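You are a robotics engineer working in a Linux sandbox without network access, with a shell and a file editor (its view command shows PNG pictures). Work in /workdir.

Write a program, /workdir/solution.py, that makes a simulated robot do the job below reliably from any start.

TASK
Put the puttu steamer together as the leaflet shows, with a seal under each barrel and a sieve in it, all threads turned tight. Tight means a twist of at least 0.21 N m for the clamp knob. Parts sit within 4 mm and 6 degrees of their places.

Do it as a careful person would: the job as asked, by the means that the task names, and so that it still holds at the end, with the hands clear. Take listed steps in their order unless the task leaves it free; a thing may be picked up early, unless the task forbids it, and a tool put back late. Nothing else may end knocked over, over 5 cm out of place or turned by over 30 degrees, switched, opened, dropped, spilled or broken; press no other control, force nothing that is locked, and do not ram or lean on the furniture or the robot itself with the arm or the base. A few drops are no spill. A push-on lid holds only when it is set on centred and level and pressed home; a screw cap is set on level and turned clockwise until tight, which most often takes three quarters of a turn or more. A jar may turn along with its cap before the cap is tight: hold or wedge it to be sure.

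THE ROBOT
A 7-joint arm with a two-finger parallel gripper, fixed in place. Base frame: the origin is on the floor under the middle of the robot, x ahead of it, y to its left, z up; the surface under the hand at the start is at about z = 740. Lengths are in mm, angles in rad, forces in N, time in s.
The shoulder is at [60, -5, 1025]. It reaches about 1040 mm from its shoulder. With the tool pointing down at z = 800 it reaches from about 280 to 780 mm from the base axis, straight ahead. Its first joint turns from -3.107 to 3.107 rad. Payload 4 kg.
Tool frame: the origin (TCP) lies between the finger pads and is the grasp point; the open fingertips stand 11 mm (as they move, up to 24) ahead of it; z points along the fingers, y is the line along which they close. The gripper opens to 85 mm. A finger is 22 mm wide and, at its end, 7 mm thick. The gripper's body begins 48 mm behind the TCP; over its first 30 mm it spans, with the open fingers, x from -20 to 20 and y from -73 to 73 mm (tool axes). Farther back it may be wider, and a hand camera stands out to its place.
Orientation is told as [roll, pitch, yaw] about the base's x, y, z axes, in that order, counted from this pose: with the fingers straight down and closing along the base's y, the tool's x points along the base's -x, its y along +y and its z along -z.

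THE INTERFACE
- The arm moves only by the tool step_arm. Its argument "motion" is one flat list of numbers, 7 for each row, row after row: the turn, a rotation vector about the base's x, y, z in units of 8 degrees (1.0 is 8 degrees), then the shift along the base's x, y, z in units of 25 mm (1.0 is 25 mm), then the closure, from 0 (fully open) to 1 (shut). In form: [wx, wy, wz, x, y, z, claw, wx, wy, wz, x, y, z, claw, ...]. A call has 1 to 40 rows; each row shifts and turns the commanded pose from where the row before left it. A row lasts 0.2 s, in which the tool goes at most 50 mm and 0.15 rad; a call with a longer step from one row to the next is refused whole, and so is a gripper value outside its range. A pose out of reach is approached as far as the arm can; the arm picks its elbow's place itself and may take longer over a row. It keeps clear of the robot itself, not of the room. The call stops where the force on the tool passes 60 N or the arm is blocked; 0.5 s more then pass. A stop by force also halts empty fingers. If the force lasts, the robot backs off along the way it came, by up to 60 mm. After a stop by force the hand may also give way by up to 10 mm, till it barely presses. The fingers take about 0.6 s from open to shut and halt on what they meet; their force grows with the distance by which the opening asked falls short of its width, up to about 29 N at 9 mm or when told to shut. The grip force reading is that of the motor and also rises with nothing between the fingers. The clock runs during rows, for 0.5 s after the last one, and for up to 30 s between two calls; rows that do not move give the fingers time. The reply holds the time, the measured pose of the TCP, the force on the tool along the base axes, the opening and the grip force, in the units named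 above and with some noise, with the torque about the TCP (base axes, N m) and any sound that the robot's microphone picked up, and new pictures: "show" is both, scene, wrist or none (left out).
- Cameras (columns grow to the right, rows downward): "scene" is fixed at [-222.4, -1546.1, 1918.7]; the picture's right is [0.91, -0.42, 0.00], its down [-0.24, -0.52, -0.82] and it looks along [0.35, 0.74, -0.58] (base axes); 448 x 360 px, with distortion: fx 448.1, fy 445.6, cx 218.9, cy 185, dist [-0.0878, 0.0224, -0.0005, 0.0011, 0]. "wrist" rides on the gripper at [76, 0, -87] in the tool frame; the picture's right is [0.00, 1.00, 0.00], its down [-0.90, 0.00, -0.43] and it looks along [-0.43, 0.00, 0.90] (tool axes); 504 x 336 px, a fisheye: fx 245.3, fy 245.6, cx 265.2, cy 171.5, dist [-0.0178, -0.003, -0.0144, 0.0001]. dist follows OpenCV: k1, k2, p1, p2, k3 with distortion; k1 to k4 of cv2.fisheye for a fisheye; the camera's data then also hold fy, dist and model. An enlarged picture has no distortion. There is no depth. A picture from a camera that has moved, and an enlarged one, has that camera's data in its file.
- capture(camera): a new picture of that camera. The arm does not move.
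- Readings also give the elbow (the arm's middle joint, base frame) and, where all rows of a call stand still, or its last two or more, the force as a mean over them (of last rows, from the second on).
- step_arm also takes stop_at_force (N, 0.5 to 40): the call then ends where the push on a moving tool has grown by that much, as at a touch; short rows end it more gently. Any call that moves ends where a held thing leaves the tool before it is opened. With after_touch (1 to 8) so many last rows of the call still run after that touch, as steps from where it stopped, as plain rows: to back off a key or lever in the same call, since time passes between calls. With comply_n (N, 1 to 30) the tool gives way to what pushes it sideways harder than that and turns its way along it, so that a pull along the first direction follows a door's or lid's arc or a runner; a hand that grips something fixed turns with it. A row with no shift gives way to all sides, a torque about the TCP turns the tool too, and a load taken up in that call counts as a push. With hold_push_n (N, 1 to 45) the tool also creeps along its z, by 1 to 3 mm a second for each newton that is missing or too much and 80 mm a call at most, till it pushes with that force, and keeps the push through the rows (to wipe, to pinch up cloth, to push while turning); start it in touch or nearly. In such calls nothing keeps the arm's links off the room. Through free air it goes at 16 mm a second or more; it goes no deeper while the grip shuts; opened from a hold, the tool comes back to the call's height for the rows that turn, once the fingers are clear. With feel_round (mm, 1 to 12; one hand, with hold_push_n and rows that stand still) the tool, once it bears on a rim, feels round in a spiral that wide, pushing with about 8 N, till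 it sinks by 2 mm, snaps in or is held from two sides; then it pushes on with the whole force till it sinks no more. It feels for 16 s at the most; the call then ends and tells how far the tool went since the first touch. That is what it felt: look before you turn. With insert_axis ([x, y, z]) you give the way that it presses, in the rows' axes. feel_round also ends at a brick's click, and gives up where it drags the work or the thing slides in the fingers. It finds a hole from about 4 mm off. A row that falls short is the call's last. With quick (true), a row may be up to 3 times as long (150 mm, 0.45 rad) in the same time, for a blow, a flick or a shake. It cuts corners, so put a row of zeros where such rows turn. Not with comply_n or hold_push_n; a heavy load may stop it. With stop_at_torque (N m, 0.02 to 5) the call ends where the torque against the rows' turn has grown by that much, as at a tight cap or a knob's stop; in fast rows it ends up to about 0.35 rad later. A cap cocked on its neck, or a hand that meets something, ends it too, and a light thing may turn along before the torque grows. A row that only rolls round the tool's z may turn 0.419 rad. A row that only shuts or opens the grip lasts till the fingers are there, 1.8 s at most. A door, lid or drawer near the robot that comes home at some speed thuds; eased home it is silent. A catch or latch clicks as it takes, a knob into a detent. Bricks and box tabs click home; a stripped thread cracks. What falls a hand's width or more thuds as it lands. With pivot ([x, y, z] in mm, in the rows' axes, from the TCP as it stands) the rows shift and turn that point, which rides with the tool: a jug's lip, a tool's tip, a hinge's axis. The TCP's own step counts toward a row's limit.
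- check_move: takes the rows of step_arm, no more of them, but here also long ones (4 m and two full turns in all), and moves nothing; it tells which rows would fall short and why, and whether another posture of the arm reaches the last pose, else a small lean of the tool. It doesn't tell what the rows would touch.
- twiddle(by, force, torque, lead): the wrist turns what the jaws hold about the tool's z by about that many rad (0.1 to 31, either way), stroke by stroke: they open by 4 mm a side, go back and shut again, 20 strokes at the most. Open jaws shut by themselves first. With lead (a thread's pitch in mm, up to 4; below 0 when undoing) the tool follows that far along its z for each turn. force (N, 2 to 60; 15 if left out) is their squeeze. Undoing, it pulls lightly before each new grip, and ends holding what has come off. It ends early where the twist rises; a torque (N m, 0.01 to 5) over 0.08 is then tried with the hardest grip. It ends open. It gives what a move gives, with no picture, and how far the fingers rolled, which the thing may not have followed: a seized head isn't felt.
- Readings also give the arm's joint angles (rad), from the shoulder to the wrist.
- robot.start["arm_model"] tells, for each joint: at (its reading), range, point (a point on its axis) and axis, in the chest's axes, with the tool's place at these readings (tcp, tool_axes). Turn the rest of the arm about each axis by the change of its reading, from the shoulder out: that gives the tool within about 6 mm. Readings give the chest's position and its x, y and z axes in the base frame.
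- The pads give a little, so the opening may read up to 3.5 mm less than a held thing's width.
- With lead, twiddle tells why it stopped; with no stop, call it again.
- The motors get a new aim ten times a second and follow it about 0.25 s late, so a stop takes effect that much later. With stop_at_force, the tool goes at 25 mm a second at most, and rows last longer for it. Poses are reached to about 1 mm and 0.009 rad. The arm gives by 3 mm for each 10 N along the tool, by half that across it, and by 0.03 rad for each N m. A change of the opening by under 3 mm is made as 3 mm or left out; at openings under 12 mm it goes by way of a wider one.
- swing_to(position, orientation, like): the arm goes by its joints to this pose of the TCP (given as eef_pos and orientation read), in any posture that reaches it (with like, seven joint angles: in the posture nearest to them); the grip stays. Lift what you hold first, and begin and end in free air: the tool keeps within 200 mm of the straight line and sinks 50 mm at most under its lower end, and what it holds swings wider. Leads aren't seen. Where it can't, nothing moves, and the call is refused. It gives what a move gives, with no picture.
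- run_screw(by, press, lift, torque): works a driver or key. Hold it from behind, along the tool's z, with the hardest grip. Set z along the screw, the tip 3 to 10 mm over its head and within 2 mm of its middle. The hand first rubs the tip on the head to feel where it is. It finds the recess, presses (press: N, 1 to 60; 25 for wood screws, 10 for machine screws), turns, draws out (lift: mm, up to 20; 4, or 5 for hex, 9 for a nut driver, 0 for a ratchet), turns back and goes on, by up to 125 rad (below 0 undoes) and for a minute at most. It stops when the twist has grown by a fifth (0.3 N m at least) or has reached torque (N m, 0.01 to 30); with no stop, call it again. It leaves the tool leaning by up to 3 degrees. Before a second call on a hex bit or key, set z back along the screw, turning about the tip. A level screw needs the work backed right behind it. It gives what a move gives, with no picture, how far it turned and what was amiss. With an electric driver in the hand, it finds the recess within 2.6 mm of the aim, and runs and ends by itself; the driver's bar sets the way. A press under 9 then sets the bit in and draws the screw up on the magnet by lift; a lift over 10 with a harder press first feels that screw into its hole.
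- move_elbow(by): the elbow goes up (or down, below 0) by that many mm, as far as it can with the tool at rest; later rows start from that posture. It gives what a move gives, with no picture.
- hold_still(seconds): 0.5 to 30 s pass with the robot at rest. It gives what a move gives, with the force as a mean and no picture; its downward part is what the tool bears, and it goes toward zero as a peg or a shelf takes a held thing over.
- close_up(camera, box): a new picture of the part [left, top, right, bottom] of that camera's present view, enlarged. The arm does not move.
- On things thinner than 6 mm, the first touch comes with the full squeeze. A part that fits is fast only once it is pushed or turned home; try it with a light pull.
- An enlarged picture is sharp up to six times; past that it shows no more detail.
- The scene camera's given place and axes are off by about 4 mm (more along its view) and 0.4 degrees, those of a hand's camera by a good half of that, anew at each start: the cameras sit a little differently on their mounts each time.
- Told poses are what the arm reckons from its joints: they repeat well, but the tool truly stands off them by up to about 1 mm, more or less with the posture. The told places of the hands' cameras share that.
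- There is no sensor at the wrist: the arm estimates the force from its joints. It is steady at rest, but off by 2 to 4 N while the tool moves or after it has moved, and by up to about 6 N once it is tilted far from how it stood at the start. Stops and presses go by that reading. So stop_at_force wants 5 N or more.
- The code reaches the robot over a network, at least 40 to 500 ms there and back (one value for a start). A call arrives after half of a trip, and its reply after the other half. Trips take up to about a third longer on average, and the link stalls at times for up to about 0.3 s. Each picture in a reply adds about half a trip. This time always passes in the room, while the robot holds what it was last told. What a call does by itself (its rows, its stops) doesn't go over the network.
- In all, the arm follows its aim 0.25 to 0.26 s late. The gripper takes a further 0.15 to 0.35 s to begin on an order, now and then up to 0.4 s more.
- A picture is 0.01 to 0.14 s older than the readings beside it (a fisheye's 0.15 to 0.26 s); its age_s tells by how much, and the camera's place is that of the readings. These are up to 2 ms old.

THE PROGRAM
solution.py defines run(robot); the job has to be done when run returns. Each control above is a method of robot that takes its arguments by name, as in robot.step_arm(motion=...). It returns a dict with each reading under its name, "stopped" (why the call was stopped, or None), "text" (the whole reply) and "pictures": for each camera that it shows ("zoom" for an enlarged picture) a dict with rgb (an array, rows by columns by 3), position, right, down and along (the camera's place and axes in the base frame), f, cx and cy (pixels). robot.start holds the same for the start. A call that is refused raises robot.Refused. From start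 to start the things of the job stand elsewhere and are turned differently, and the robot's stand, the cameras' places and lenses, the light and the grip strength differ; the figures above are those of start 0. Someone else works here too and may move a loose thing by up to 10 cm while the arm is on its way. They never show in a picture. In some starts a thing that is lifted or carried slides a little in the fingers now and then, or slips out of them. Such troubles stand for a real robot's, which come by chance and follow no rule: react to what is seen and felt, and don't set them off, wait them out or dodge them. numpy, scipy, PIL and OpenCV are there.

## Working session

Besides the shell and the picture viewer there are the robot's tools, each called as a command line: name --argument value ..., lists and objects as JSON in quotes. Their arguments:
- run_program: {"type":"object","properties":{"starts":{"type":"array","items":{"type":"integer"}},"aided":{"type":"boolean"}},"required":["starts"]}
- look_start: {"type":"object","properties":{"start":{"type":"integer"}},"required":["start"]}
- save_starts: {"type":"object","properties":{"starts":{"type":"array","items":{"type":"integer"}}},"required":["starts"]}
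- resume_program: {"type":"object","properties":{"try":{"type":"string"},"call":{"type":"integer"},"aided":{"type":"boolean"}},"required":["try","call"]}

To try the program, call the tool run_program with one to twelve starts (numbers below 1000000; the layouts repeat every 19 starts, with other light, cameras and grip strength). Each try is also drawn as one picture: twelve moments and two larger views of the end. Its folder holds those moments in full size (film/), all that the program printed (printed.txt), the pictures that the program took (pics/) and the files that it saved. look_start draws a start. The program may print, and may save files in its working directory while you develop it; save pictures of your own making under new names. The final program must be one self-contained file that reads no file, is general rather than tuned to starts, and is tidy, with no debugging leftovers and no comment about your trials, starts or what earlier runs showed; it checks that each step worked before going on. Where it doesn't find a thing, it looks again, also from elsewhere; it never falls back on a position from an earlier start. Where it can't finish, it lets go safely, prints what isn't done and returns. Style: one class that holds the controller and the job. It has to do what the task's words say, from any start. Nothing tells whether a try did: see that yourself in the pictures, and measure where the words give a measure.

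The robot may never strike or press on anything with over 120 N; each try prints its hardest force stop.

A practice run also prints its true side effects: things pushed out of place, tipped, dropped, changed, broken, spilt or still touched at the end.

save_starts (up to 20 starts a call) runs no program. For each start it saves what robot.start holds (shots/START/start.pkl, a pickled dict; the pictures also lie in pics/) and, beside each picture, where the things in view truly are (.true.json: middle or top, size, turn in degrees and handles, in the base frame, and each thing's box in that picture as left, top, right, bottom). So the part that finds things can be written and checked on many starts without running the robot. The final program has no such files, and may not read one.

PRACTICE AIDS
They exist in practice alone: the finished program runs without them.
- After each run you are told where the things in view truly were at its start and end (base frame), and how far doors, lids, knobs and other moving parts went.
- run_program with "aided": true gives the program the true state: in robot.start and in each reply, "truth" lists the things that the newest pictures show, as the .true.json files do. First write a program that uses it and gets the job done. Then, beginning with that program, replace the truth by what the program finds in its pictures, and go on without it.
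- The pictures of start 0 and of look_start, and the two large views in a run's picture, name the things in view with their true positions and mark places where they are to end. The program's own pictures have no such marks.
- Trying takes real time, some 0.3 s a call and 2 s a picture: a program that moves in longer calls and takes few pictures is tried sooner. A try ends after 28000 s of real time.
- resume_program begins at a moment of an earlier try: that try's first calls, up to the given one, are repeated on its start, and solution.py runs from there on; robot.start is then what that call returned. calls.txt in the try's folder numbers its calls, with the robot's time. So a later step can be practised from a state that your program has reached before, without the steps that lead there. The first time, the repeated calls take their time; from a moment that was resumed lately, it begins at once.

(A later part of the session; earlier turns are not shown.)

```bash
cd /workdir; sed -n 420,800p src/main.py
```

```text
        return self.command('step_arm', motion=[0.0] * 6 + [1 - opening / OPEN])['grip_width']

    def holding(self):
        return abs(self.reply['grip_width'] - self.load.width) < min(4.5, 0.6 * self.load.width)

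    def release(self, opening):
        self.load = None
        self.set_fingers(opening)

    # ---------------------------------------------------------------- the camera

    def camera(self, picture):
        left, _, right = np.linalg.svd(np.array([picture['right'], picture['down'], picture['along']]).T)
        axes = left @ right
        return picture['position'] + axes @ self.mount[:3], axes @ self.turn(self.mount[3:] / 1000)

    def project(self, picture, points):
        origin, axes = self.camera(picture)
        rays = (points - origin) @ axes
        if picture.get('model') != 'fisheye':
            return rays[..., :2] / rays[..., 2:] * picture['f'] + [picture['cx'], picture['cy']]
        off_axis = np.maximum(np.hypot(rays[..., :1], rays[..., 1:2]), 1e-9)
        angle = np.minimum(np.arctan2(off_axis, rays[..., 2:]), 1.4)
        bent = angle * np.polyval([*picture['dist'][::-1], 1], angle**2)
        return rays[..., :2] / off_axis * bent * [picture['f'], picture['fy']] + [picture['cx'], picture['cy']]

    @staticmethod
    def sample(image, pixels):
        grid = pixels.reshape(-1, pixels.shape[-2], 2).astype(np.float32)
        return cv2.remap(image, grid, None, cv2.INTER_LINEAR).reshape(pixels.shape[:-1] + image.shape[2:])

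    def snap(self):
        return self.robot.capture(camera='wrist')['pictures']['wrist']

    def zoom(self, points):
        """An enlarged picture that holds these points, or the whole picture if they fill much of it."""
        right, down, along = (self.rotation @ CAMERA_AXES).T
        camera = self.position + self.rotation @ CAMERA_PLACE
        pixels = self.project(dict(self.lens, position=camera, right=right, down=down, along=along), points)
        middle, half = (pixels.max(0) + pixels.min(0)) / 2, max(np.ptp(pixels, axis=0).max() / 2, 36)
        size = self.lens['rgb'].shape[1::-1]
        box = np.clip([middle - half, middle + half], 0, size)
        if half > 135 or np.ptp(box, axis=0).min() < 20:
            return self.snap()
        return self.robot.close_up(camera='wrist', box=[float(value) for value in box.ravel()])['pictures']['zoom']

    def view_pose(self, target, distance, swivel=np.pi, lean=0.0, floor=TABLE + 50):
        """A clear, reachable pose from which the camera looks at the target; it slants outward if it has to."""
        azimuth = self.azimuth(target)
        for slant in (0, 0.1, -0.1, 0.2, -0.2, 0.3, 0.45, 0.6):
            rotation = self.turn(slant * self.heading(azimuth - np.pi / 2)) @ self.orient(azimuth + swivel, lean)
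            for extra in (0, 30, 60, 100, 150):
                position = target - rotation @ (CAMERA_PLACE + (distance + extra) * CAMERA_AXES[:, 2])
                clear = self.lifted(position, rotation, floor)[2] == position[2]
                if clear and self.reachable(position, rotation):
                    return position, rotation
        return None

    def look_at(self, target, distance, lean=0.35):
        """Takes the camera above the target, with the fingers out of its view."""
        view = self.view_pose(target, distance, lean=lean)
        if view is None:
            raise RuntimeError('no view from above is free')
        self.travel(*view, OPEN)

    # ---------------------------------------------------------------- finding things from afar

    @staticmethod
    def hue(rgb):
        return np.log((rgb[..., 0] + 5.0) / (rgb[..., 1] + 5.0))

    def shades(self, picture):
        """How much each pixel looks like each shade; the last layer marks pixels that the open hand leaves free."""
        def ramp(values, none, full):
            return np.clip((values - none) / (full - none), 0, 1)

        rgb = cv2.GaussianBlur(picture['rgb'].astype(np.float32), (0, 0), 0.6)
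        rows, columns = np.indices(rgb.shape[:2])
        u, v = abs(columns - picture['cx']) / picture['f'], (rows - picture['cy']) / picture['fy']
        fingers = np.interp(u, [0.27, 0.28, 0.46, 0.6, 0.8, 1], [0.4, 0.12, 0.12, 0.3, 0.3, 0.5])
        free = (np.hypot(u, v) < 1) & (v < fingers)
        hue, light = self.hue(rgb), rgb[..., 1]
        mat, warm = ramp(hue / self.mat_hue, 0.3, 0.7), ramp(hue, 0.15, 0.35)
        weight = (mat * free).astype(np.float32)
        mat_light = (cv2.GaussianBlur(weight * light, (0, 0), 20) + 1) / (cv2.GaussianBlur(weight, (0, 0), 20) + 0.01)
        grey = (1 - mat) * (1 - warm)
        dark, metal = grey * ramp(light / mat_light, 0.85, 0.65), grey * ramp(light / mat_light, 0.5, 0.7)
        slope = np.hypot(*np.gradient(np.log(rgb + 15), axis=(0, 1))).max(2)
        layers = [mat, warm, ramp(hue, 0.5, 0.8), dark, metal, 1 - mat, ramp(light / mat_light, 0.28, 0.12),
                  mat + dark, ramp(slope, 0.02, 0.08), free]
        return [layer.astype(np.float32) for layer in layers]

    def chart(self, views, grid, shade, height, shift=0):
        """A shade over a level grid, as a mean over the views; near views count more."""
        total, weights = 0.0, 0.03
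        coarse = cv2.resize(grid, None, fx=0.125, fy=0.125, interpolation=cv2.INTER_AREA) + self.up(height)
        for picture, shades in views:
            sight = picture['position'] - coarse
            toward = sight * [1, 1, 0] / (np.linalg.norm(sight[..., :2], axis=2, keepdims=True) + 1e-6)
            pixels = cv2.resize(self.project(picture, coarse + shift * toward), grid.shape[1::-1])
            weight = (450 / np.linalg.norm(sight, axis=2)) ** 4
            if shift:
                weight = weight * np.clip(np.linalg.norm(sight[..., :2], axis=2) / 100 - 0.7, 0, 1)
            weight = cv2.resize(weight, grid.shape[1::-1]) * self.sample(shades[-1], pixels)
            total, weights = total + weight * self.sample(shades[shade], pixels), weights + weight
        return (total / weights).astype(np.float32)

    def grid(self, pitch=CELL):
        steps = (np.arange(int(2000 / pitch) // 8 * 8) + 0.5) * pitch - 1000
        x, y = np.meshgrid(SHOULDER[0] + steps, SHOULDER[1] + steps)
        return np.dstack([x, y, np.full_like(x, TABLE)])

    def best_match(self, chart, grid, poses, pattern):
        """The pose (x, y, turn) at which groups of points (shade, height, points) agree best with the charts."""
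        score = 1.0
        for shade, height, points in pattern:
            spots = poses[:, :1] + 1j * poses[:, 1:2] + np.exp(1j * poses[:, 2:]) * np.ravel(points)
            cells = (np.dstack([spots.real, spots.imag]) - grid[0, 0, :2]) / (grid[0, 1, 0] - grid[0, 0, 0])
            cells = np.clip(np.round(cells).astype(int), 0, len(grid) - 1)
            score = score * (0.05 + chart(shade, height)[cells[..., 1], cells[..., 0]].mean(1))
        x, y, angle = poses[np.argmax(score)]
        return np.array([x, y, TABLE, 0, 0, angle]), np.max(score)

    def detect(self, pictures):
        """Updates the table's outline, the boiler, the leaflet and the parts that stand on the table."""
        grid, views, charts = self.grid(), [(picture, self.shades(picture)) for picture in pictures], {}

        def chart(shade, height, shift=0):
            if (shade, height, shift) not in charts:
                charts[shade, height, shift] = self.chart(views, grid, shade, height, shift)
            return charts[shade, height, shift]

        def away(pose):
            return np.hypot(grid[..., 0] - pose[0], grid[..., 1] - pose[1])

        _, labels, sizes, _ = cv2.connectedComponentsWithStats((chart(MAT, 4) > 0.8).astype(np.uint8))
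        mat = labels == 1 + np.argmax(sizes[1:, cv2.CC_STAT_AREA])
        on_table = np.zeros(mat.shape, np.uint8)
        cv2.fillConvexPoly(on_table, cv2.convexHull(cv2.findNonZero(mat.astype(np.uint8))), 1)
        self.inside = CELL * cv2.distanceTransform(on_table, cv2.DIST_L2, 5)

        if self.leaflet is not None:
            depth, across, _ = np.moveaxis((grid - self.leaflet[:3]) @ self.axes(self.leaflet), 2, 0)
            self.inside[(depth > 0) & (abs(across) < 213)] = 0

        self.loose, taken = [], []
        for kind, part in PARTS.items():
            wanted = part.count - self.fitted.get(kind, 0)
            score = (self.inside > (25 if kind == 'barrel' else 5)).astype(np.float32)
            for shade, inner, outer, height, shift in part.looks if wanted else []:
                steps = np.arange(-int(outer / CELL), int(outer / CELL) + 1) * CELL
                distance = np.hypot(*np.meshgrid(steps, steps))
                ring = ((inner <= distance) & (distance <= outer)).astype(np.float32)
                score *= cv2.filter2D(chart(shade, height, shift), -1, ring / ring.sum()).clip(0)
            if kind == 'boiler' and self.steamer is not None:
                score[away(self.steamer) < 4] *= 2
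            for pose, radius in taken:
                score[away(pose) < radius + part.radius - 5] = 0
            for _ in range(wanted):
                cell = np.unravel_index(score.argmax(), score.shape)
                if score[cell] < (0.5 if kind in ('knob', 'sieve') else 0.25):
                    break
                pose = np.append(grid[cell], [0, 0, 0])
                self.loose.append(Record(kind=kind, pose=pose, stray=False))
                taken.append((pose, part.radius))
                score[away(pose) < 2 * part.radius - 5] = 0

        lugs = STUD_CIRCLE * np.exp(1j * THIRDS)[:, None] + [-6, 6, -7j, 7j]
        handles = np.array([[128j], [-128j]]) + np.arange(-24, 25, 8)
        patterns = {'boiler': [(METAL, 77, lugs), (DARK, 60, handles)], 'deck': [(METAL, 4, lugs)]}
        for thing in self.loose:
            if thing.kind in patterns:
                poses = np.array([[*thing.pose[:2], angle] for angle in np.arange(0, 2 * np.pi, 0.01)])
                thing.pose = self.best_match(chart, grid, poses, patterns[thing.kind])[0]
        if self.loose and self.loose[0].kind == 'boiler':
            pose = self.loose.pop(0).pose
            if self.fitted['deck']:
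                pose[5] = self.steamer[5]
            if not self.fitted['gasket'] or np.linalg.norm(pose[:2] - self.steamer[:2]) > 5:
                self.steamer = pose
            if not self.fitted['gasket']:
                self.find_leaflet(chart, grid)

    def missing(self):
        """The kinds of which not all parts are known."""
        kinds = [thing.kind for thing in self.loose]
        return [kind for kind in ORDER if self.fitted[kind] + kinds.count(kind) < PARTS[kind].count]

    def find_leaflet(self, chart, grid):
        """The leaflet stands behind the boiler: finds the middle and the direction of its lower edge."""
        azimuth = self.azimuth(self.steamer)
        edge, ends = 1j * np.linspace(-200, 200, 15), np.array([[-1j], [1j]])
        pattern = [(SOLID, 4, edge + 8), (MAT, 4, edge - 8),
                   (SOLID, 4, 202 * ends + [8, 16]), (MAT, 4, 222 * ends + [0, 8])]
        offsets = np.array(list(itertools.product(range(110, 420, 8), range(-300, 301, 10), [0])))
        places = (self.steamer[:3] + offsets @ self.turn([0, 0, azimuth]).T) * [1, 1, 0]
        pose, score = max((self.best_match(chart, grid, places + [0, 0, azimuth + angle], pattern)
                           for angle in np.arange(-0.7, 0.71, 0.035)), key=lambda match: match[1])
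        if score > 0.3:
            self.leaflet = pose

    def overview(self, azimuth, radius):
        """A picture from high above of the table round this place."""
        station = max(radius, 380)
        rotation = self.orient(azimuth + np.pi, 0.44 - np.arctan2(station - radius, 480))
        camera = SHOULDER * [1, 1, 0] + station * self.heading(azimuth) + self.up(TABLE + 480)
        goal = self.to_polar(camera - rotation @ CAMERA_PLACE, rotation)
        if self.steamer is not None:
            self.travel(*self.from_polar(goal), OPEN)
        else:
            self.raise_elbow()
            start = self.here()
            raised = np.maximum(start, [-np.inf, 0, goal[2], -np.inf, -np.inf, -np.inf])
            self.follow(self.subdivide([start, raised, goal], 48, 0.145) + [goal] * 2)
        return self.snap()

    def survey(self):
        """Looks the whole table over, and again from other places while something is missing."""
        pictures = self.pictures = []
        if self.facing is None:
            self.facing, grid = self.azimuth(self.position), self.grid(25)
            for _ in range(2):
                pictures.append(self.overview(self.facing, 330))
                hues = self.hue(np.array([picture['rgb'] for picture in pictures]))
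                self.mat_hue = np.median(hues[hues < -0.2])
                mat = self.chart([(picture, self.shades(picture)) for picture in pictures], grid, MAT, 0)
                self.facing = self.azimuth(grid[mat > 0.8].mean(0))
        else:
            pictures.append(self.overview(self.facing, 330))
        for stations in ([(0.8, 300), (0.85, 630), (0.28, 650), (-0.28, 650), (-0.85, 630), (-0.8, 300)],
                         [(-1.15, 480), (-0.55, 480), (0, 250), (0, 520), (0.55, 480), (1.15, 480)]):
            pictures += [self.overview(self.facing + angle, radius) for angle, radius in stations]
            self.detect(pictures)
            if self.steamer is not None and not self.missing():
                break
        if self.steamer is None:
            raise RuntimeError('the boiler is not to be seen')

    # ---------------------------------------------------------------- finding strays

    def suspects(self):
        """Places on the table where the survey shows something that no known thing explains, the plainest first."""
        ring = self.heading(np.arange(16) * np.pi / 8)
        solids = [np.vstack([[x, y, z] + (radius + 7) * ring for z in (TABLE, top + 5)])
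                  for x, y, radius, top in self.obstacles()]
        if self.leaflet is not None:
            corners = [[depth, side, height] for depth, height in ((-12, 0), (130, 285), (295, 0))
                       for side in (-225, 225)]
            solids.append(corners @ self.axes(self.leaflet).T + self.leaflet[:3])
        grid, views = self.grid(), [(picture, self.shades(picture)) for picture in self.pictures]
        for (picture, shades), solid in itertools.product(views, solids):
            edges = np.linspace(solid[:, None], solid[None], 5).reshape(-1, 3)
            cv2.fillConvexPoly(shades[-1], cv2.convexHull(self.project(picture, edges).astype(np.int32)), 0)
        unexplained = cv2.GaussianBlur(self.chart(views, grid, SOLID, 8) * (self.inside > 12), (0, 0), 12 / CELL)
        places = []
        while unexplained.max() > 0.1 and len(places) < 5:
            places.append(grid[np.unravel_index(unexplained.argmax(), unexplained.shape)])
            unexplained[np.linalg.norm(grid - places[-1], axis=2) < 70] = 0
        return places

    def likeness(self, views, kind, middles, axes, slack):
        """How well the marks of a part with these middles and axes stand out in the views, give or take some slack.
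        It may be hidden in one of them."""
        ends = np.array([-0.6, -0.2, 0.2, 0.6] + 6 * [1] + [0.6, 0.2, -0.2, -0.6] + 6 * [-1])[:, None]
        angles = np.concatenate([np.zeros(4), np.linspace(0.25, np.pi - 0.25, 6)])
        angles = np.append(angles, angles + np.pi)[:, None]
        part, totals = PARTS[kind], np.zeros((len(views), len(middles)))
        for total, (picture, shades) in zip(totals, views):
            sight = picture['position'] - middles
            facing = np.sum(sight * axes, 1) / np.linalg.norm(sight, axis=1)
            across = np.cross(axes, sight)
            across /= np.linalg.norm(across, axis=1, keepdims=True)
            along = np.cross(axes, across) * np.sign(facing)[:, None]
            rim = np.cos(angles) * across[:, None] + np.sin(angles) * along[:, None]
            for shade, radius, bottom, top, end in part.marks:
                level, half = (top + bottom - part.height) / 2, (top - bottom) / 2
                inner, outer = (middles[:, None] + max(radius + grow, radius / 4) * rim
                                + axes[:, None] * (level + max(half + grow, 0) * ends) for grow in (-2.5, 3 + slack))
                spread = cv2.dilate(shades[shade] * shades[-1], np.ones((2 * int(slack) + 1,) * 2))
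                contrast = self.sample(spread, self.project(picture, inner)) * (
                    1 - 0.7 * self.sample(shades[shade], self.project(picture, outer)))
                shows = 4 * end * facing - 2.2 if shade == BLACK else 0.3 + 2 * end * facing if end else 1
                total += np.clip(shows, 0, 1) * (contrast.mean(1) - 0.3)
        return np.sort(totals, 0)[int(len(views) > 3):].mean(0)

    def match_stray(self, views, kind, place, reach):
        """The likeliest pose of a part near this place, by trying poses at random and then round the best ones."""
        part, random = PARTS[kind], np.random.default_rng(0)
        known = self.columns([thing for thing in self.loose + self.installed() if thing.kind not in ('gasket', 'deck')])
        known[:, 2] += min(part.height / 2, *(piece[0] for piece in part.body)) - 3
        rests, highest = np.array(part.rests), place[2] - TABLE + 0.7 * reach
        steepest, props = np.pi if len(rests) > 1 else np.pi / 2, self.obstacles()
        # A try is x, y, the height of the lowest point over the table, the tilt and its direction.
        # Where there is nothing to lean on, the part can only be at rest.
        bounds = [*place[:2] - reach, 0, 0, -np.pi], [*place[:2] + reach, highest, steepest, np.pi]
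        tries = random.uniform(*bounds, (12000, 5))
        for spread in 0.82 ** np.arange(16):
            room = np.min([self.apart(tries.T, prop) - prop[2] for prop in props], 0)
            resting = (random.random(len(tries)) < 0.4) | (room > max(part.radius, part.height / 2) + 10)
            on_steamer = self.apart(tries.T, self.steamer) < 100
            tries[:, 2:4] = np.clip(tries[:, 2:4], 0, [np.inf, steepest])
            tries[resting, 2] = DECK_TOP * on_steamer[resting]
            tries[resting, 3] = rests[abs(tries[resting, 3:4] - rests).argmin(1)]
            axes = np.sin(tries[:, 3:4]) * self.heading(tries[:, 4]) + np.cos(tries[:, 3:4]) * self.up(1)
            depth = np.max([radius * np.sin(tries[:, 3]) + (part.height / 2 - height) * axes[:, 2]
                            for radius, *heights in part.body for height in heights], 0)
            middles = np.column_stack([tries[:, :2], TABLE + tries[:, 2] + depth])
            scores = self.likeness(views, kind, middles, axes, 8 * spread)
            scores += 0.04 * resting + 0.3 * (axes @ self.pointing).clip(max=0)
            scores -= np.where(on_steamer, tries[:, 2] < 80 * self.fitted['deck'], tries[:, 2] > 15)
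            scores -= np.any((np.linalg.norm(middles[:, None, :2] - known[:, :2], axis=2) < known[:, 2])
                             & (middles[:, 2:] < known[:, 3] + 5), 1)
            order = np.argsort(-scores)
            tries = tries[random.choice(order[:int(20 + 200 * spread)], 1500)]
            tries += random.normal(size=tries.shape) * spread * [10, 10, 10, 0.4, 0.4] * random.random((1500, 1))
            tries[:150, 3:] = np.column_stack([np.pi - tries[:150, 3], tries[:150, 4] + np.pi])
            tries[150:300, 3:] = random.uniform([0, -np.pi], [steepest, np.pi], (150, 2))
        axis, hinge = axes[order[0]], np.cross(self.up(1), axes[order[0]])
        tilt = hinge * np.arccos(axis[2]) / max(np.linalg.norm(hinge), 1e-9)
        return np.array([*middles[order[0]] - axis * part.height / 2, *tilt[:2], 0]), scores[order[0]]

    def examine(self, kind, place, reach):
        """Looks at a place from several sides for a part in any pose; returns that pose, if it is there.
        What shows far from the middle of a wide search gets a look of its own."""
        part, views = PARTS[kind], []
        for swivel, lean in ((np.pi, 0), (np.pi + 2.1, 0), (np.pi - 1, -0.3), (np.pi - 2.1, 0)):
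            view = self.view_pose(place + self.up(15), 220 + part.radius, swivel, lean, CRUISE)
            if view is not None:
                self.travel(*view, OPEN)
                picture = self.snap()
                views.append((picture, self.shades(picture)))
        if len(views) < 2:
            return None
        pose, score = self.match_stray(views, kind, place, reach + max(part.radius, part.height / 2))
        middle = pose[:3] + self.axes(pose)[:, 2] * part.height / 2
        if reach > 50 and score > part.match / 2 and self.apart(middle, place) > 45:
            return self.examine(kind, middle - self.up(15), 25)
        return pose if score > part.match * max(0.7, 1 - 0.15 * self.fruitless) else None

    def search(self, kind, unsure):
        """Looks from nearby for the missing parts of a kind: where the survey has them, where it shows something
        unknown, and on the steamer. A stray is one that does not stand free and upright on the table."""
        places = [(thing.pose[:3], 25, thing) for thing in unsure]
        places += [(place, 25, None) for place in self.suspects()
                   if all(self.apart(place, thing.pose) > 40 for thing in unsure)]
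        for place, reach, thing in places + [(self.steamer[:3] + self.up(LIP_TOP), 125, None)]:
            pose = self.examine(kind, place, reach) if kind in self.missing() else None
            if pose is None:
                continue
            room = self.apart(pose, self.steamer) - PARTS[kind].radius - STUD_CIRCLE
            if np.hypot(*pose[3:5]) > 0.12 or pose[2] > TABLE + 5 or room < 20:
                self.loose.append(Record(kind=kind, pose=pose, stray=True))
            elif thing:
                self.loose.append(Record(kind=kind, pose=np.append(pose[:2], thing.pose[2:]), stray=False))
            else:
                self.loose.append(Record(kind=kind, pose=np.array([*pose[:2], TABLE, 0, 0, 0]), stray=kind == 'deck'))

    def take_stock(self):
        """Surveys the table anew after a trouble. If the part in work is somewhere else, it may have tipped over."""
        before = [thing for thing in self.loose if not thing.stray]
        self.survey()

        def among(thing, others):
            return any(other.kind == thing.kind and self.apart(other.pose, thing.pose) < 15 for other in others)

        kind = next((kind for kind in ORDER if self.fitted[kind] < PARTS[kind].count), None)
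        unsure = [thing for thing in self.loose if thing.kind == kind and not among(thing, before)]
        self.forget(*unsure)
        for thing in before:
            if thing.kind in self.missing() and not among(thing, self.loose):
                self.loose.append(thing)
        if kind in self.missing():
            self.search(kind, unsure)
            self.fruitless += kind in self.missing()
        for thing in unsure:
            if kind in self.missing() and not among(thing, self.loose):
                self.loose.append(thing)

    def forget(self, *things):
        self.loose = [other for other in self.loose if not any(other is thing for thing in things)]
```

```bash
cd /workdir; sed -n 800,1130p src/main.py
```

```text
    # ---------------------------------------------------------------- measuring from nearby

    def circle(self, radius, height, side=ALL, middle=(0, 0, 0)):
        """Rows of point, outward normal and side along a level circle."""
        count = int(np.clip(4 * radius, 24, 120))
        normals = self.heading(np.arange(count) * 2 * np.pi / count)
        return np.column_stack([radius * normals + middle + self.up(height), normals, np.full(count, side)])

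    def outline(self, kind):
        if kind in TIPS:
            return self.circle(*TIPS[kind])
        rows = [self.circle(*edge) for edge in PARTS[kind].edges]
        if kind == 'deck':
            for index, nozzle in enumerate(NOZZLE_CIRCLE * self.heading(THIRDS + np.pi / 3)):
                stacked = sum(index < self.fitted[cover] for cover in ('barrel', 'lid'))
                rows += 2 * [self.circle(*[(5.45, 30), (22.5, 147.2), (27.7, 150.7)][stacked], ALL, nozzle)]
        if kind == 'boiler':
            rows += [[*self.turn([0, 0, angle]) @ [along, 10 * side, 76], *self.heading(angle + side * np.pi / 2), ALL]
                     for angle in THIRDS for side in (-1, 1) for along in np.linspace(106, 122, 12)]
        return np.vstack(rows)

    def fit(self, picture, outline, pose, spans, slack):
        """Fits an outline to the picture's edges: a search within spans of the pose, then least squares with the
        pose's likely errors (slack). Returns the pose and the share of the outline that lies on an edge."""
        pose, spans, slack = (np.array(values, float) for values in (pose, spans, slack))
        origin, axes = self.camera(picture)[0], self.axes(pose)
        facing = np.sum((outline[:, 3:6] @ axes.T) * (origin - pose[:3] - outline[:, :3] @ axes.T), 1)
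        outline = outline[outline[:, 6] * facing >= 0]

        def pixels(at):
            return self.project(picture, outline[:, :3] @ self.axes(at).T + at[:3])

        def across(at):
            tangents = np.cross([0, 0, 1], outline[:, 3:6])
            along = self.project(picture, (outline[:, :3] + 0.1 * tangents) @ self.axes(at).T + at[:3]) - pixels(at)
            return along[:, ::-1] * [1, -1] / np.linalg.norm(along, axis=1, keepdims=True)

        rgb = picture['rgb'].astype(np.float32)
        seen = np.all((pixels(pose) > 4) & (pixels(pose) < np.array(rgb.shape[1::-1]) - 5), 1)
        if seen.sum() < 12:
            return pose, 0.0
        outline = outline[seen]
        scale = picture['f'] / np.median((outline[:, :3] @ axes.T + pose[:3] - origin) @ self.camera(picture)[1][:, 2])

        def step_heights(places, normals, width):
            """How much the colour changes across an edge at these pixels, as a share of the brightness."""
            smooth = cv2.GaussianBlur(rgb, (0, 0), 0.7 * width)
            ahead, behind = (self.sample(smooth, places + sign * width * normals) for sign in (1, -1))
            change = np.linalg.norm(ahead - behind, axis=-1) * (ahead.any(-1) & behind.any(-1))
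            return change, change / (np.linalg.norm(ahead + behind, axis=-1) / 2 + 25)

        best, lever = pose.copy(), np.linalg.norm(outline[:, :2], axis=1).max()
        units = np.array([1, 1, 1, lever, lever, lever])
        reach = spans * units
        while reach.max() > 0.6:
            pitch = reach.max() / {1: 30, 2: 12, 3: 6, 4: 3}[np.count_nonzero(reach)]
            steps = [np.arange(-np.ceil(span / pitch), np.ceil(span / pitch) + 1) * pitch for span in reach]
            tries = np.array(list(itertools.product(*steps))) / units
            turned = {tuple(angles): outline[:, :3] @ self.axes(best + [0, 0, 0, *angles]).T
                      for angles in np.unique(tries[:, 3:], axis=0)}
            places = self.project(picture, np.array([turned[tuple(t[3:])] + best[:3] + t[:3] for t in tries]))
            contrast = step_heights(places, across(best), max(1.0, 0.6 * pitch * scale))[1]
            best += tries[np.argmax(np.mean(contrast / (contrast + 0.15), 1))]
            reach = (spans > 0) * 1.5 * pitch * (pitch > 0.45)

        free, share = slack > 0, 0.0
        for window in (1.5, 0.9, 0.7):
            normals, offsets = across(best), np.linspace(-1, 1, 41) * max(window * scale, 2.0)
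            places = pixels(best)[:, None] + offsets[:, None] * normals[:, None]
            change, contrast = step_heights(places, normals[:, None], max(0.9, 0.25 * scale))
            peak, rows = change.argmax(1), np.arange(len(outline))
            found = (contrast[rows, peak] > 0.06) & (peak > 0) & (peak < 40)
            edges, grain = places[rows, peak], max(0.2 * scale, 0.35)

            def misfit(values):
                at = best.copy()
                at[free] = values
                return np.sum((pixels(at) - edges) * normals, 1)[found] / grain

            def residuals(values):
                errors, drift = misfit(values), (values - pose[free]) / slack[free]
                return np.append(np.sign(errors) * np.sqrt(np.log1p(errors**2)), 2 * drift)

            best[free] = least_squares(residuals, best[free], x_scale=slack[free]).x
            share = np.sum(abs(misfit(best[free])) < 1.7) / len(outline)
        return best, share

    def measure(self, kind, pose, spans, slack):
        """Takes a close picture of a thing that is about at this pose and fits its outline."""
        outline = self.outline(kind)
        points = outline[:, :3] @ self.axes(pose).T + pose[:3]
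        margins = (np.array(spans[:3]) + 3) * np.vstack([np.eye(3), -np.eye(3)])
        picture = self.zoom((points[:, None] + margins).reshape(-1, 3))
        return (*self.fit(picture, outline, pose, spans, slack), picture)

    def calibrate(self):
        """Finds how the camera sits on its mount from views of the deck's three holes."""
        deck = self.choose('deck')
        holes = NOZZLE_CIRCLE * self.heading(THIRDS + np.pi / 3) + self.up(30)
        sights = []
        for distance, swivel, lean in ((250, np.pi, 0.44), (180, 2.1, 0), (180, 0.9, 0), (330, 2.4, 0),
                                       (200, np.pi, -0.3), (180, 4.1, 0), (180, 5.3, 0)):
            view = self.view_pose(deck.pose[:3] + self.up(30), distance, swivel, lean)
            if view is None:
                continue
            self.travel(*view)
            pose, share, picture = self.measure('deck', deck.pose, [12, 12, 8, 0, 0, 0.06], [20, 20, 10, 0.02, 0.02, 1])
            if share > 0.55:
                sights.append((picture, self.project(picture, holes @ self.axes(pose).T + pose[:3])))
        if len(sights) < 4:
            raise RuntimeError('too few views show the deck')

        def residuals(values):
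            self.mount = values[:6]
            points = holes @ self.turn([0, 0, values[8]]).T + [*values[6:8], TABLE + values[9]]
            errors = [(self.project(picture, points) - seen).ravel() / picture['f'] * 1000 for picture, seen in sights]
            return np.concatenate([*errors, values[:6] / [3, 3, 3, 5, 5, 5], values[9:] / 0.7])

        result = least_squares(residuals, [0, 0, 0, 0, 0, 0, *deck.pose[[0, 1, 5]], 0], loss='soft_l1', f_scale=2)
        if np.sqrt(np.mean(residuals(result.x) ** 2)) > 4:
            self.mount = np.zeros(6)
            raise RuntimeError('the views of the deck disagree')

    def measure_boiler(self):
        """Finds the boiler's middle and the direction of its studs from right above."""
        self.look_at(self.steamer[:3] + self.up(LIP_TOP), 290)
        pose, share, _ = self.measure('boiler', self.steamer, [8, 8, 0, 0, 0, 0.05], [10, 10, 0, 0, 0, 1])
        if share < 0.26:
            raise RuntimeError('the boiler is not where it was')
        self.steamer[[0, 1, 5]] = pose[[0, 1, 5]]

    def locate_deck(self):
        """Finds the steamer anew by its deck, and says whether that worked."""
        deck = self.steamer + [0, 0, PARTS['deck'].seat, 0, 0, 0]
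        self.look_at(deck[:3], 290)
        for spans in ([24, 24, 0, 0, 0, 0.2], [8, 8, 0, 0, 0, 0.05], [0, 0, 0, 0, 0, 1.05]):
            pose, share, _ = self.measure('deck', deck, spans, [30, 30, 3, 0.02, 0.02, 1])
            if share > 0.4 and abs(pose[2] - deck[2]) < 6:
                self.steamer[[0, 1, 5]] = pose[[0, 1, 5]]
                return True
        return False

    # ---------------------------------------------------------------- taking and setting down

    def choose(self, kind):
        """The next part to take: a stray on the steamer first, one on the table when its neighbours are gone."""
        def rank(thing):
            in_the_way = self.apart(thing.pose, self.steamer) < STUD_CIRCLE + PARTS[kind].radius
            return thing.stray * (-1 if in_the_way else 1), self.radius(thing.pose)

        things = [thing for thing in self.loose if thing.kind == kind]
        if not things:
            raise RuntimeError(f'no {kind} is to be seen')
        return min(things, key=rank)

    def grasp_position(self, kind, foot, rotation, side=0):
        """Where the TCP is when the pads' ends hold a part that has its foot there."""
        part, slope = PARTS[kind], np.arccos(min(1.0, -rotation[2, 2]))
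        pinch = foot + side * part.wall * rotation[:, 1] * [1, 1, 0]
        pinch[2] += part.hold + 8 * np.cos(slope) + 11 * np.sin(slope)
        return pinch - (self.fingertip(part.width) - 8) * rotation[:, 2]

    def plan_grasp(self, thing):
        """The tool's axes, and the side for a ring, that keep the hand most upright and clear of the neighbours."""
        part, foot, obstacles = PARTS[thing.kind], thing.pose[:3], self.obstacles(but=thing)
        swivels = np.arange(0.8, 5.5, 0.13)
        if thing.kind == 'deck':
            yaws = thing.pose[5] + np.pi + np.add.outer(THIRDS, [-0.2, 0, 0.2]).ravel()
            swivels = (yaws - self.azimuth(foot)) % (2 * np.pi)
        best = (np.inf, None, None)
        for lean in (0, 0.1, -0.1, 0.2, -0.2, 0.3, -0.3, 0.4, -0.4, 0.5, 0.6, 0.7, 0.8, 0.9, 1.0):
            awkward = 40 * abs(lean) + (100 if thing.kind in ('knob', 'seal') else 5) * (lean != 0)
            for swivel, side in itertools.product(swivels if awkward < best[0] else [], (-1, 1) if part.wall else (0,)):
                # A small ring would swing round between leaning pads, so the hand tilts sideways for it.
                tilt = (0, -side * abs(lean)) if thing.kind == 'seal' else (lean, 0)
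                rotation = self.orient(self.azimuth(foot) + swivel, *tilt)
                position = self.grasp_position(thing.kind, foot, rotation, side)
                if all(self.reachable(position + self.up(rise), rotation) for rise in (0, CRUISE - foot[2])):
                    crowding = self.crowding(position, rotation, part.opening, obstacles)
                    cost = awkward + 2 * abs(swivel - np.pi) + crowding
                    best = min(best, (cost, rotation, side), key=lambda plan: plan[0])
        if best[1] is None:
            raise RuntimeError(f'the {thing.kind} is out of reach')
        return best[1:]

    def grip(self, thing, position, rotation, width, slack):
        """Lowers the open fingers round a part, shuts them and lifts it off."""
        opening = self.opening
        self.forget(thing)
        if self.move(position, step=5, stop_at_force=9) and np.linalg.norm(self.position - position) > 12 * thing.stray:
            raise RuntimeError(f'the fingers met something on their way to the {thing.kind}')
        if abs(self.set_fingers(0) - width) > min(slack, width - 3):
            self.set_fingers(opening)
            raise RuntimeError(f'the fingers missed the {thing.kind}')
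        azimuth, _, _, swivel, lean, _ = self.to_polar(self.position, self.rotation)
        held = self.orient(azimuth + swivel, lean, self.to_polar(position, rotation)[5])
        foot = self.rotation.T @ (thing.pose[:3] - self.position)
        foot[1] = rotation[:, 1] @ (thing.pose[:3] - position)
        self.pointing = np.zeros(3)
        self.load = Record(kind=thing.kind, foot=foot, axes=held.T @ self.axes(thing.pose),
                           width=self.reply['grip_width'])
        self.move(self.aim[0] + self.up(12), step=6)

    def pick(self, thing):
        """Takes a part that stands on the table."""
        kind, part = thing.kind, PARTS[thing.kind]
        rotation, side = self.plan_grasp(thing)
        clearance = self.up(part.height - part.hold + 38)
        self.travel(self.grasp_position(kind, thing.pose[:3], rotation, side) + clearance, rotation, part.opening)
        turns = kind == 'deck'
        pose, share, _ = self.measure(kind, thing.pose, [10, 10, 0, 0, 0, 0.06 * turns], [10, 10, 0, 0, 0, turns])
        if share < 0.4:
            self.forget(thing)
            raise RuntimeError(f'the {kind} is not where it was')
        thing.pose = pose
        position = self.grasp_position(kind, pose[:3], rotation, side)
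        self.move(position + self.up(part.height - part.hold + 12), rotation)
        self.grip(thing, position, rotation, part.width, 4)

    def load_pose(self):
        """Where the held part is taken to be."""
        return self.pose_of(self.position + self.rotation @ self.load.foot, self.rotation @ self.load.axes)

    def measure_load(self):
        """Sees how the part sits in the fingers: it may have slid down, and a ring may have swung or sagged."""
        kind = self.load.kind
        plays = {'gasket': ([14, 14, 6, 0, 0, 0], [8, 8, 5, 0.05, 0.05, 0]),
                 'seal': ([3, 3, 6, 0, 0, 0], [1.5, 1.5, 5, 0.1, 0.1, 0]),
                 'deck': ([0, 0, 6, 0, 0, 0.06], [1, 1, 5, 0, 0, 0.1])}
        spans, slack = plays.get(kind, ([2, 2, 6, 0, 0, 0], [0.7, 0.7, 5, 0, 0, 0]))
        pose, share, _ = self.measure(kind, self.load_pose() - [0, 0, 3, 0, 0, 0], spans, slack)
        if share > 0.35:
            self.load.foot = self.rotation.T @ (pose[:3] - self.position)
            self.load.axes = self.rotation.T @ self.axes(pose)

    def upright_tilt(self):
        """The tool's lean and side at which its load is upright."""
        return self.to_polar(self.position, self.load.axes.T)[4:]

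    def plan_placing(self, seat):
        """The tool's axes that keep the hand clear of the steamer's other parts when the load is at its seat."""
        kind, part = self.load.kind, PARTS[self.load.kind]
        swivels = np.arange(0.8, 5.5, 0.13)
        if kind == 'deck':
            offset = self.load_pose()[5] - self.azimuth(self.position) - self.to_polar(self.position, self.rotation)[3]
            swivels = (seat[5] - offset - self.azimuth(seat) + THIRDS) % (2 * np.pi)
        obstacles, plans = self.obstacles(), []
        for swivel in swivels:
            rotation = self.orient(self.azimuth(seat) + swivel, *self.upright_tilt())
            position = np.append(seat[:2], TABLE + part.touch) - rotation @ self.load.foot
            if self.reachable(position, rotation) and self.reachable(self.lifted(position, rotation), rotation):
                cost = 4 * abs(swivel - np.pi) + self.crowding(position, rotation, part.width + 12, obstacles)
                plans.append((cost, rotation))
        if not plans:
            raise RuntimeError(f'the place of the {kind} is out of reach')
        return min(plans, key=lambda plan: plan[0])[1]

    def sight_seat(self, seat, rotation):
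        """Carries the load to where the camera sees past it onto what it goes on, and measures that."""
        part = PARTS[self.load.kind]
        mark, top, size = {'gasket': ('boiler', LIP_TOP, 0), 'deck': (None, STUD_TOP, 0), 'knob': ('stud', STUD_TOP, 8),
                           'weight': ('deck', NOZZLE_TOP, 8), 'seal': ('nozzle', NOZZLE_TOP, 11),
                           'barrel': ('nozzle', NOZZLE_TOP, 11)}.get(self.load.kind, ('barrel', BARREL_TOP, 26))
        over = position = self.lifted(np.append(seat[:2], TABLE + top + 25) - rotation @ self.load.foot, rotation)
        forward, camera = np.cross(rotation[:, 1], [0, 0, -1.0]), rotation @ (CAMERA_PLACE - self.load.foot)
        for _ in range(2 if size else 0):
            depth = (position + rotation @ CAMERA_PLACE)[2] - TABLE - top
            hidden = max(camera @ forward + (radius + 2 - camera @ forward) * depth / (camera[2] - height)
                         for radius, *heights in part.body for height in heights)
            position = self.lifted(over - max(hidden + size, 0) * forward + self.up(position[2] - over[2]), rotation)
        self.travel(position, rotation)
        if mark is None:
            return seat
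        expected = seat.copy()
        expected[2] = TABLE + (PARTS[mark].seat if mark in ORDER else 0)
        turns = mark in ('boiler', 'deck')
        span = 3.5 if mark == 'stud' else 6
        pose, share, _ = self.measure(mark, expected, [span, span, 0, 0, 0, 0.03 * turns], [3, 3, 0, 0, 0, 0.1 * turns])
        if share < 0.24:
            raise RuntimeError(f'the {mark} is not where it was')
        return np.array([*pose[:2], seat[2], 0, 0, pose[5]])

    def foot_height(self):
        return self.load_pose()[2] - TABLE

    def work_in(self):
        """Lets a load that has caught on a rim find its way in, by a light push or else by feeling round.
        Returns where that has taken it."""
        kind = self.load.kind
        for feeling in ({}, {'feel_round': 3}):
            if self.foot_height() > PARTS[kind].touch + 3:
                self.follow([self.here()] * 8, hold_push_n=7, insert_axis=[0, 0, -1], **feeling)
        pose, share, _ = self.measure(kind, self.load_pose(), [10, 10, 0, 0, 0, 0], [5, 5, 0, 0, 0, 0])
        return pose if share > 0.4 else self.load_pose()

    def insert(self, seat):
        """Lowers the load into its place by feel; returns that place as measured."""
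        kind, part = self.load.kind, PARTS[self.load.kind]
        rotation = self.plan_placing(seat)
        for _ in range(3):
            seat = self.sight_seat(seat, rotation)
            self.measure_load()
            held = self.pose_of(seat[:3], rotation @ self.load.axes)
            twist = self.within_third(seat[5] - held[5]) if kind == 'deck' else 0
            rotation = self.turn([0, 0, twist]) @ self.turn([*-held[3:5], 0]) @ rotation
            level = np.append(seat[:2], TABLE) - rotation @ self.load.foot
            self.move(np.append(level[:2], self.aim[0][2]), rotation)
            self.move(level + self.up(part.entry + 7), rotation, step=20)
            self.offered = True
            if kind == 'sieve':
                if not self.lower(level[2] + part.entry - 8, 6):
                    self.lower(level[2] + part.touch, 6, step=5)
                    return seat
            else:
                self.lower(level[2] + part.touch - 4, 7)
                if kind in ('knob', 'weight', 'barrel', 'lid') and self.foot_height() > part.touch + 3:
                    seat[:2] = self.work_in()[:2]
                if self.foot_height() < part.touch + 3:
                    return seat
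        raise RuntimeError(f'the {kind} does not go into its place')

    def sunk(self, points, position, rotation, gap):
        """The position, above or under this one, at which the lowest of these points is so high over the table."""
        return np.append(position[:2], TABLE + gap - (points @ rotation[2]).min())

    def clear_of_table(self, position, rotation, opening):
        points = self.hand_points(opening)
        return np.all(points @ rotation[2] + position[2] > TABLE + np.where(points[:, 2] < -30, 12, 1))

    def plan_setting_down(self, opening):
```

```bash
cd /workdir; sed -n 1130,1430p src/main.py
```

```text
    def plan_setting_down(self, opening):
        """A free spot, and the tool's pose there, at which the load will stand. If the hand cannot lean so far, it
        is to lie with its top end away from the arm, so that the next grasp can stand it up."""
        load, part, obstacles = self.load, PARTS[self.load.kind], self.obstacles()
        body, bulk = self.skin(load.kind) @ load.axes.T + load.foot, self.bulk(load.width, load)
        (ideal, side), tipping = self.upright_tilt(), np.arctan(2 * part.radius / part.height) - 0.2
        side, leans = side * (abs(side) < 0.5), np.clip([ideal, *np.arange(-0.5, 1.65, 0.1)], -0.5, 1.6)
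        tilts = np.arccos(np.clip([self.orient(0, lean, side)[2] @ load.axes[:, 2] for lean in leans], -1, 1))
        ranks = np.where(tilts < tipping, tilts, 2 + abs(tilts - np.pi / 2)) + 0.1 * abs(leans)
        spots = self.grid()[::10, ::10][self.inside[::10, ::10] > 60 + part.radius]
        for _, lean, stands in sorted(zip(ranks, leans, tilts < tipping)):
            plans = []
            # A steep lean across the arm's plane would swing the elbow out low.
            for spot, swivel in itertools.product(spots, np.pi + 0.75 * np.arange(-3, 4) if lean < 0.5 else [np.pi]):
                rotation = self.orient(self.azimuth(spot) + swivel, lean, side)
                position = self.sunk(bulk, spot - rotation @ body.mean(0), rotation, 0)
                if not self.clear_of_table(position + self.up(1.5), rotation, opening):
                    break
                if 330 < self.radius(spot) < (800 if stands else 600) and self.roomy(position, rotation, 30):
                    room = self.gaps(bulk @ rotation.T + position, obstacles).min()
                    outward = (rotation @ load.axes[:, 2]) @ self.heading(self.azimuth(spot)) * (not stands)
                    stretch = max(self.radius(position) - (600 if stands else 470), 0)
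                    detour = self.apart(spot, self.position) + 4 * stretch
                    if room > 22:
                        cost = detour / 5 + 10 * abs(swivel - np.pi) - min(room, 70) - 100 * outward
                        plans.append((cost, spot, position, rotation))
            if plans:
                return min(plans, key=lambda plan: plan[0])[1:]
        raise RuntimeError(f'no spot is free for the {load.kind}')

    def set_down(self):
        """Puts the load on the table."""
        kind, opening = self.load.kind, min(self.load.width + 14, OPEN)
        spot, position, rotation = self.plan_setting_down(opening)
        polar = self.to_polar(position, rotation)
        if polar[4] > 0.5:
            nearer = self.from_polar(np.minimum(polar, [np.inf, 540, np.inf, np.inf, 0.4, np.inf]))
            self.travel(self.lifted(*nearer), nearer[1])
        self.travel(position + self.up(30), rotation)
        self.lower(position[2] - 2, 6)
        if kind in ('knob', 'weight', 'barrel'):
            self.pointing = rotation @ self.load.axes[:, 2] * [1, 1, 0]
        self.release(opening)
        self.move(self.aim[0] - 25 * rotation[:, 2], step=12)
        self.loose.append(Record(kind=kind, pose=np.append(spot, [0, 0, 0]), stray=True))
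        self.offered = False

    def plan_rescue(self, thing):
        """A grasp of a stray part from which the hand can turn it upright, or at least take it to the table."""
        part, axes, obstacles = PARTS[thing.kind], self.axes(thing.pose), self.obstacles(but=thing)
        tilt, toward = np.hypot(*thing.pose[3:5]), np.arctan2(axes[1, 2], axes[0, 2])
        girths = part.girths if tilt > 0.7 or part.wall else [(part.hold + 8, part.width)]
        angles = np.arange(0, 2 * np.pi, np.pi if 0.2 < tilt < 2.9 and not part.wall else np.pi / 12)
        grasps = [(15 * rank, *girth, angle) for rank, girth in enumerate(girths) for angle in angles]
        if thing.kind in ('knob', 'weight') and abs(tilt - np.pi / 2) < 0.15:
            grasps += [(0, part.height / 2, part.height, angle) for angle in (-np.pi / 2, np.pi / 2)]
        plans = []
        for (cost, height, width, angle), lean, side in itertools.product(
                grasps, np.arange(-0.5, 1.15, 0.1), (-1, 1) if part.wall else (0,)):
            rotation = self.orient(toward + angle, lean)
            outward = rotation[:, 1] - axes[:, 2] * (rotation[:, 1] @ axes[:, 2])
            pinch = thing.pose[:3] + height * axes[:, 2] + side * part.wall * outward / (np.linalg.norm(outward) + 1e-9)
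            position = pinch - (self.fingertip(width) - 7) * rotation[:, 2]
            position[2] = max(position[2], self.sunk(self.hand_points(width), position, rotation, 1.5)[2])
            swivel = self.to_polar(position, rotation)[3]
            if abs(swivel - np.pi) < 2.7 and self.clear_of_table(position, rotation, width) \
                    and self.roomy(position, rotation, 60):
                strain = np.linalg.norm(self.to_polar(position, axes.T @ rotation)[4:] - [0.3, 0])
                cost += 60 * abs(lean) - pinch[2] if part.wall else 20 * abs(lean) + 60 * strain
                cost += 200 * sum(np.linalg.norm(position - place) < 15 and np.linalg.norm(rotation - tried) < 0.35
                                  for place, tried in self.rescues)
                for opening, risk in ((width + 16, 0), (width + 8, 30)):
                    crowding = self.crowding(position, rotation, opening, obstacles)
                    plans.append((cost + risk + crowding + 3 * abs(swivel - np.pi), position, rotation, width, opening))
        if not plans:
            raise RuntimeError(f'the stray {thing.kind} is out of reach')
        return min(plans, key=lambda plan: plan[0])[1:]

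    def draw_out(self):
        """Draws a load that lies beside the boiler out from under its rim and handles, as far as there is room."""
        bulk = self.bulk(self.load.width, self.load) @ self.rotation.T + self.position
        body = bulk[-len(self.skin(self.load.kind)):]
        middle = body.mean(0)
        if middle[2] > TABLE + LIP_TOP or self.apart(middle, self.steamer) < PARTS['boiler'].radius:
            return
        outward = (middle - self.steamer[:3]) * [1, 1, 0] / self.apart(middle, self.steamer)
        neighbours = np.vstack([self.obstacles()[:1], self.columns(self.loose)])
        for way in np.arange(OVERHANG - self.apart(body.T, self.steamer).min(), 0, -8):
            goal = self.aim[0] + way * outward
            if self.gaps(bulk + way * outward, neighbours).min() > 5 and self.roomy(goal, self.aim[1], 60):
                self.move(goal, step=5, stop_at_force=9)
                return

    def rescue(self, thing):
        """Takes a part that has tipped over or fallen on the steamer, and stands it on the table."""
        position, rotation, width, opening = self.plan_rescue(thing)
        self.rescues.append((position, rotation))
        back = position - 60 * rotation[:, 2]
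        self.travel(self.lifted(back, rotation, TABLE), rotation, opening)
        if self.move(back, step=5, stop_at_force=9):
            raise RuntimeError(f'the hand met something on its way to the {thing.kind}')
        self.grip(thing, position, rotation, width, 9)
        self.draw_out()
        self.move(self.aim[0] - 60 * rotation[:, 2], step=5, stop_at_force=12)
        self.set_down()

    def press_seal(self, seat):
        """Pushes a seal down its nozzle with a fingertip on either side; says whether they meet it at its seat."""
        position = seat[:3] + self.up(PARTS['seal'].height + self.fingertip(48))
        self.travel(position + self.up(36), self.orient(self.azimuth(seat) + self.here()[3]), 48)
        self.lower(position[2] - 4, 14, step=3)
        return abs(self.position[2] - position[2]) < 2.5

    def sits(self, kind, seat):
        """Whether the camera sees a part at its seat; a knob has to be down its thread."""
        depth, play = {'gasket': (2, 2.5), 'knob': (8, 3)}.get(kind, (0, 5))
        mark, least = ('stem', 0.7) if kind == 'sieve' else (kind, 0.3)
        pose, share, _ = self.measure(mark, seat, [4, 4, depth, 0, 0, 0], [3, 3, depth, 0, 0, 0])
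        return share > least and np.linalg.norm(pose[:2] - seat[:2]) < play and abs(pose[2] - seat[2]) < 4

    def confirm(self, kind, seat):
        """Checks by touch or by sight, from two sides if need be, that a part is at its seat."""
        if kind == 'seal':
            return self.press_seal(seat)
        if kind == 'deck':
            return self.locate_deck()
        for lean in (0.35, 0) if kind == 'gasket' else (0, 0.35):
            self.look_at(seat[:3] + self.up(PARTS[kind].height), 150 + 1.5 * PARTS[kind].radius, lean)
            if self.sits(kind, seat):
                return True
        return False

    # ---------------------------------------------------------------- the knobs

    def screw(self, angle, step):
        """Turns the hand clockwise, following the thread; returns how far it turned."""
        start = self.here()
        self.follow(self.subdivide([start, start - [0, 0, PITCH * angle / (2 * np.pi), angle, 0, 0]], 30, step))
        return start[3] - self.here()[3]

    def wind_back(self, knob):
        """Lets the knob go, turns back as far as the wrist can and stands upright round the knob."""
        self.release(PARTS['knob'].width + 12)
        self.move(self.grasp_position('knob', knob[:3], DOWN), self.orient(self.azimuth(knob) + self.here()[3]))
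        start = self.here()
        goal = np.array([*start[:3], SWIVELS[1], *start[4:]])
        self.follow(self.subdivide([start, goal], 30, 0.4) + [goal])

    def grip_knob(self):
        if abs(self.set_fingers(0) - PARTS['knob'].width) > 4:
            raise RuntimeError('the knob is not on its stud')

    def run_down(self, knob):
        """Turns a knob that has just been set on its stud down to about a millimetre over the deck."""
        knob[2], goal = TABLE + THREAD_START, TABLE + PARTS['knob'].seat + 1.2
        while knob[2] > goal + 0.1:
            self.wind_back(knob)
            self.grip_knob()
            stroke = min((knob[2] - goal) / PITCH * 2 * np.pi, SWIVELS[1] - SWIVELS[0])
            knob[2] -= PITCH * self.screw(stroke, 0.24) / (2 * np.pi)
        self.release(PARTS['knob'].opening)

    def nudge_round(self):
        """Turns the hand a small step clockwise; returns the torque against it."""
        self.screw(0.1, 0.1)
        return self.reply['torque'][2]

    def turn_tight(self, index):
        """Turns a knob step by step till it has resisted for a while; returns the highest twist that it took."""
        if not self.locate_deck():
            raise RuntimeError('the steamer is not where it was')
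        knob = self.seat('knob', index) + [0, 0, 1, 0, 0, 0]
        rotation = self.orient(self.azimuth(knob) + SWIVELS[1])
        self.travel(self.grasp_position('knob', knob[:3], rotation) + self.up(50), rotation, PARTS['knob'].width + 12)
        knob, share, _ = self.measure('knob', knob, [5, 5, 0, 0, 0, 0], [5, 5, 0, 0, 0, 0])
        if share < 0.3:
            raise RuntimeError('a knob is not on its stud')
        position = self.grasp_position('knob', knob[:3], rotation)
        self.move(position + self.up(26), rotation)
        if self.lower(position[2], 9, step=5):
            raise RuntimeError('the fingers met something on their way to a knob')
        drag = np.mean([self.nudge_round() for _ in range(8)])
        self.grip_knob()
        excess, twists = 0.0, []
        while excess < 0.35 and len(twists) < 500:
            if self.here()[3] < SWIVELS[0]:
                self.wind_back(knob)
                self.grip_knob()
            twists.append(self.nudge_round() - drag)
            excess = max(0.0, excess + twists[-1] * abs(twists[-1]) - 0.02)
        self.set_fingers(PARTS['knob'].width + 12)
        return max(twists[-8:])

    def tighten(self):
        """Tightens the knobs in turn, and once more, since each one shifts the load on the others."""
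        for _ in range(2):
            twists = [self.attempt(self.turn_tight, index) for index in range(3)]
        if min(twists) < TWIST_ASKED:
            raise RuntimeError('a knob does not get tight')
        self.tight = True
        self.locate_deck()

    # ---------------------------------------------------------------- the job

    def seat(self, kind, index):
        """Where a part belongs."""
        seat = self.steamer + [0, 0, PARTS[kind].seat, 0, 0, 0]
        if kind == 'knob':
            seat[:3] += STUD_CIRCLE * self.heading(seat[5] + THIRDS[index])
        elif PARTS[kind].count == 3:
            seat[:3] += NOZZLE_CIRCLE * self.heading(seat[5] + np.pi / 3 + THIRDS[index])
        return seat

    def put_on(self, kind):
        """Takes the next part of a kind and leaves it at its seat; returns that seat as measured."""
        thing = self.choose(kind)
        self.offered = False
        if thing.stray:
            self.rescue(thing)
            raise RuntimeError(f'the {kind} had to be set upright')
        if kind in ('gasket', 'deck'):
            self.measure_boiler()
        self.pick(thing)
        seat = self.insert(self.seat(kind, self.fitted[kind]))
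        if kind == 'knob':
            self.run_down(seat)
        else:
            if kind in ('barrel', 'lid'):
                self.lower(self.aim[0][2] - 8, 10, step=1)
            self.release(PARTS[kind].width + 8)
        return seat

    def install(self, kind):
        """Fits and checks one part. If the last try left it at its seat and it is nowhere else, it stays there."""
        seat = self.seat(kind, self.fitted[kind])
        self.forget(*[thing for thing in self.loose if thing.kind == kind and np.hypot(*thing.pose[3:5]) < 0.15
                      and np.all(abs(thing.pose[:3] - seat[:3]) < [5, 5, 10 if kind == 'knob' else 5])])
        if self.offered and kind in self.missing():
            if not self.confirm(kind, seat):
                print(f'the {kind} went to its place and is nowhere else, but its seat could not be confirmed')
        elif not self.confirm(kind, self.put_on(kind)):
            raise RuntimeError(f'the {kind} does not sit right')
        self.fitted[kind] += 1
        self.offered, self.fruitless, self.rescues = False, 0, []

    def free_hand(self):
        """Sets down what the hand holds, loosens the fingers and draws them clear."""
        if self.load and self.holding():
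            self.set_down()
        self.release(min(self.reply['grip_width'] + 8, OPEN))
        self.withdraw()

    def attempt(self, action, *arguments):
        """Does a step; after a trouble it frees the hand, finds everything anew and tries again."""
        for again in range(ROUNDS):
            try:
                if again:
                    self.free_hand()
                    if action != self.survey:
                        self.take_stock()
                    if self.fitted['deck']:
                        self.locate_deck()
                return action(*arguments)
            except self.troubles as trouble:
                print(trouble)
        raise RuntimeError(f'no way on after {ROUNDS} tries')

    def assemble(self):
        self.attempt(self.survey)
        self.attempt(self.calibrate)
        self.detect(self.pictures)
        for kind in ORDER:
            while self.fitted[kind] < PARTS[kind].count:
                self.attempt(self.install, kind)
            if kind == 'knob' and not self.tight:
                self.tighten()

    def retire(self):
        """Takes the hand away; a load for which no spot was found is first lowered till it rests."""
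        if self.load and self.holding():
            self.lower(TABLE, 6)
            self.release(min(self.load.width + 8, OPEN))
        self.overview(self.facing, 330)

    def run(self):
        for step in (self.assemble, self.free_hand, self.retire):
            try:
                step()
            except self.troubles as trouble:
                print(trouble)
        undone = [f'{part.count - self.fitted[kind]} x {kind}' for kind, part in PARTS.items()
                  if self.fitted.get(kind, part.count) < part.count] + ([] if self.tight else ['tightening the knobs'])
        print(f'not done: {", ".join(undone)}' if undone else 'the steamer is put together')


def run(robot):
    SteamerJob(robot).run()
```

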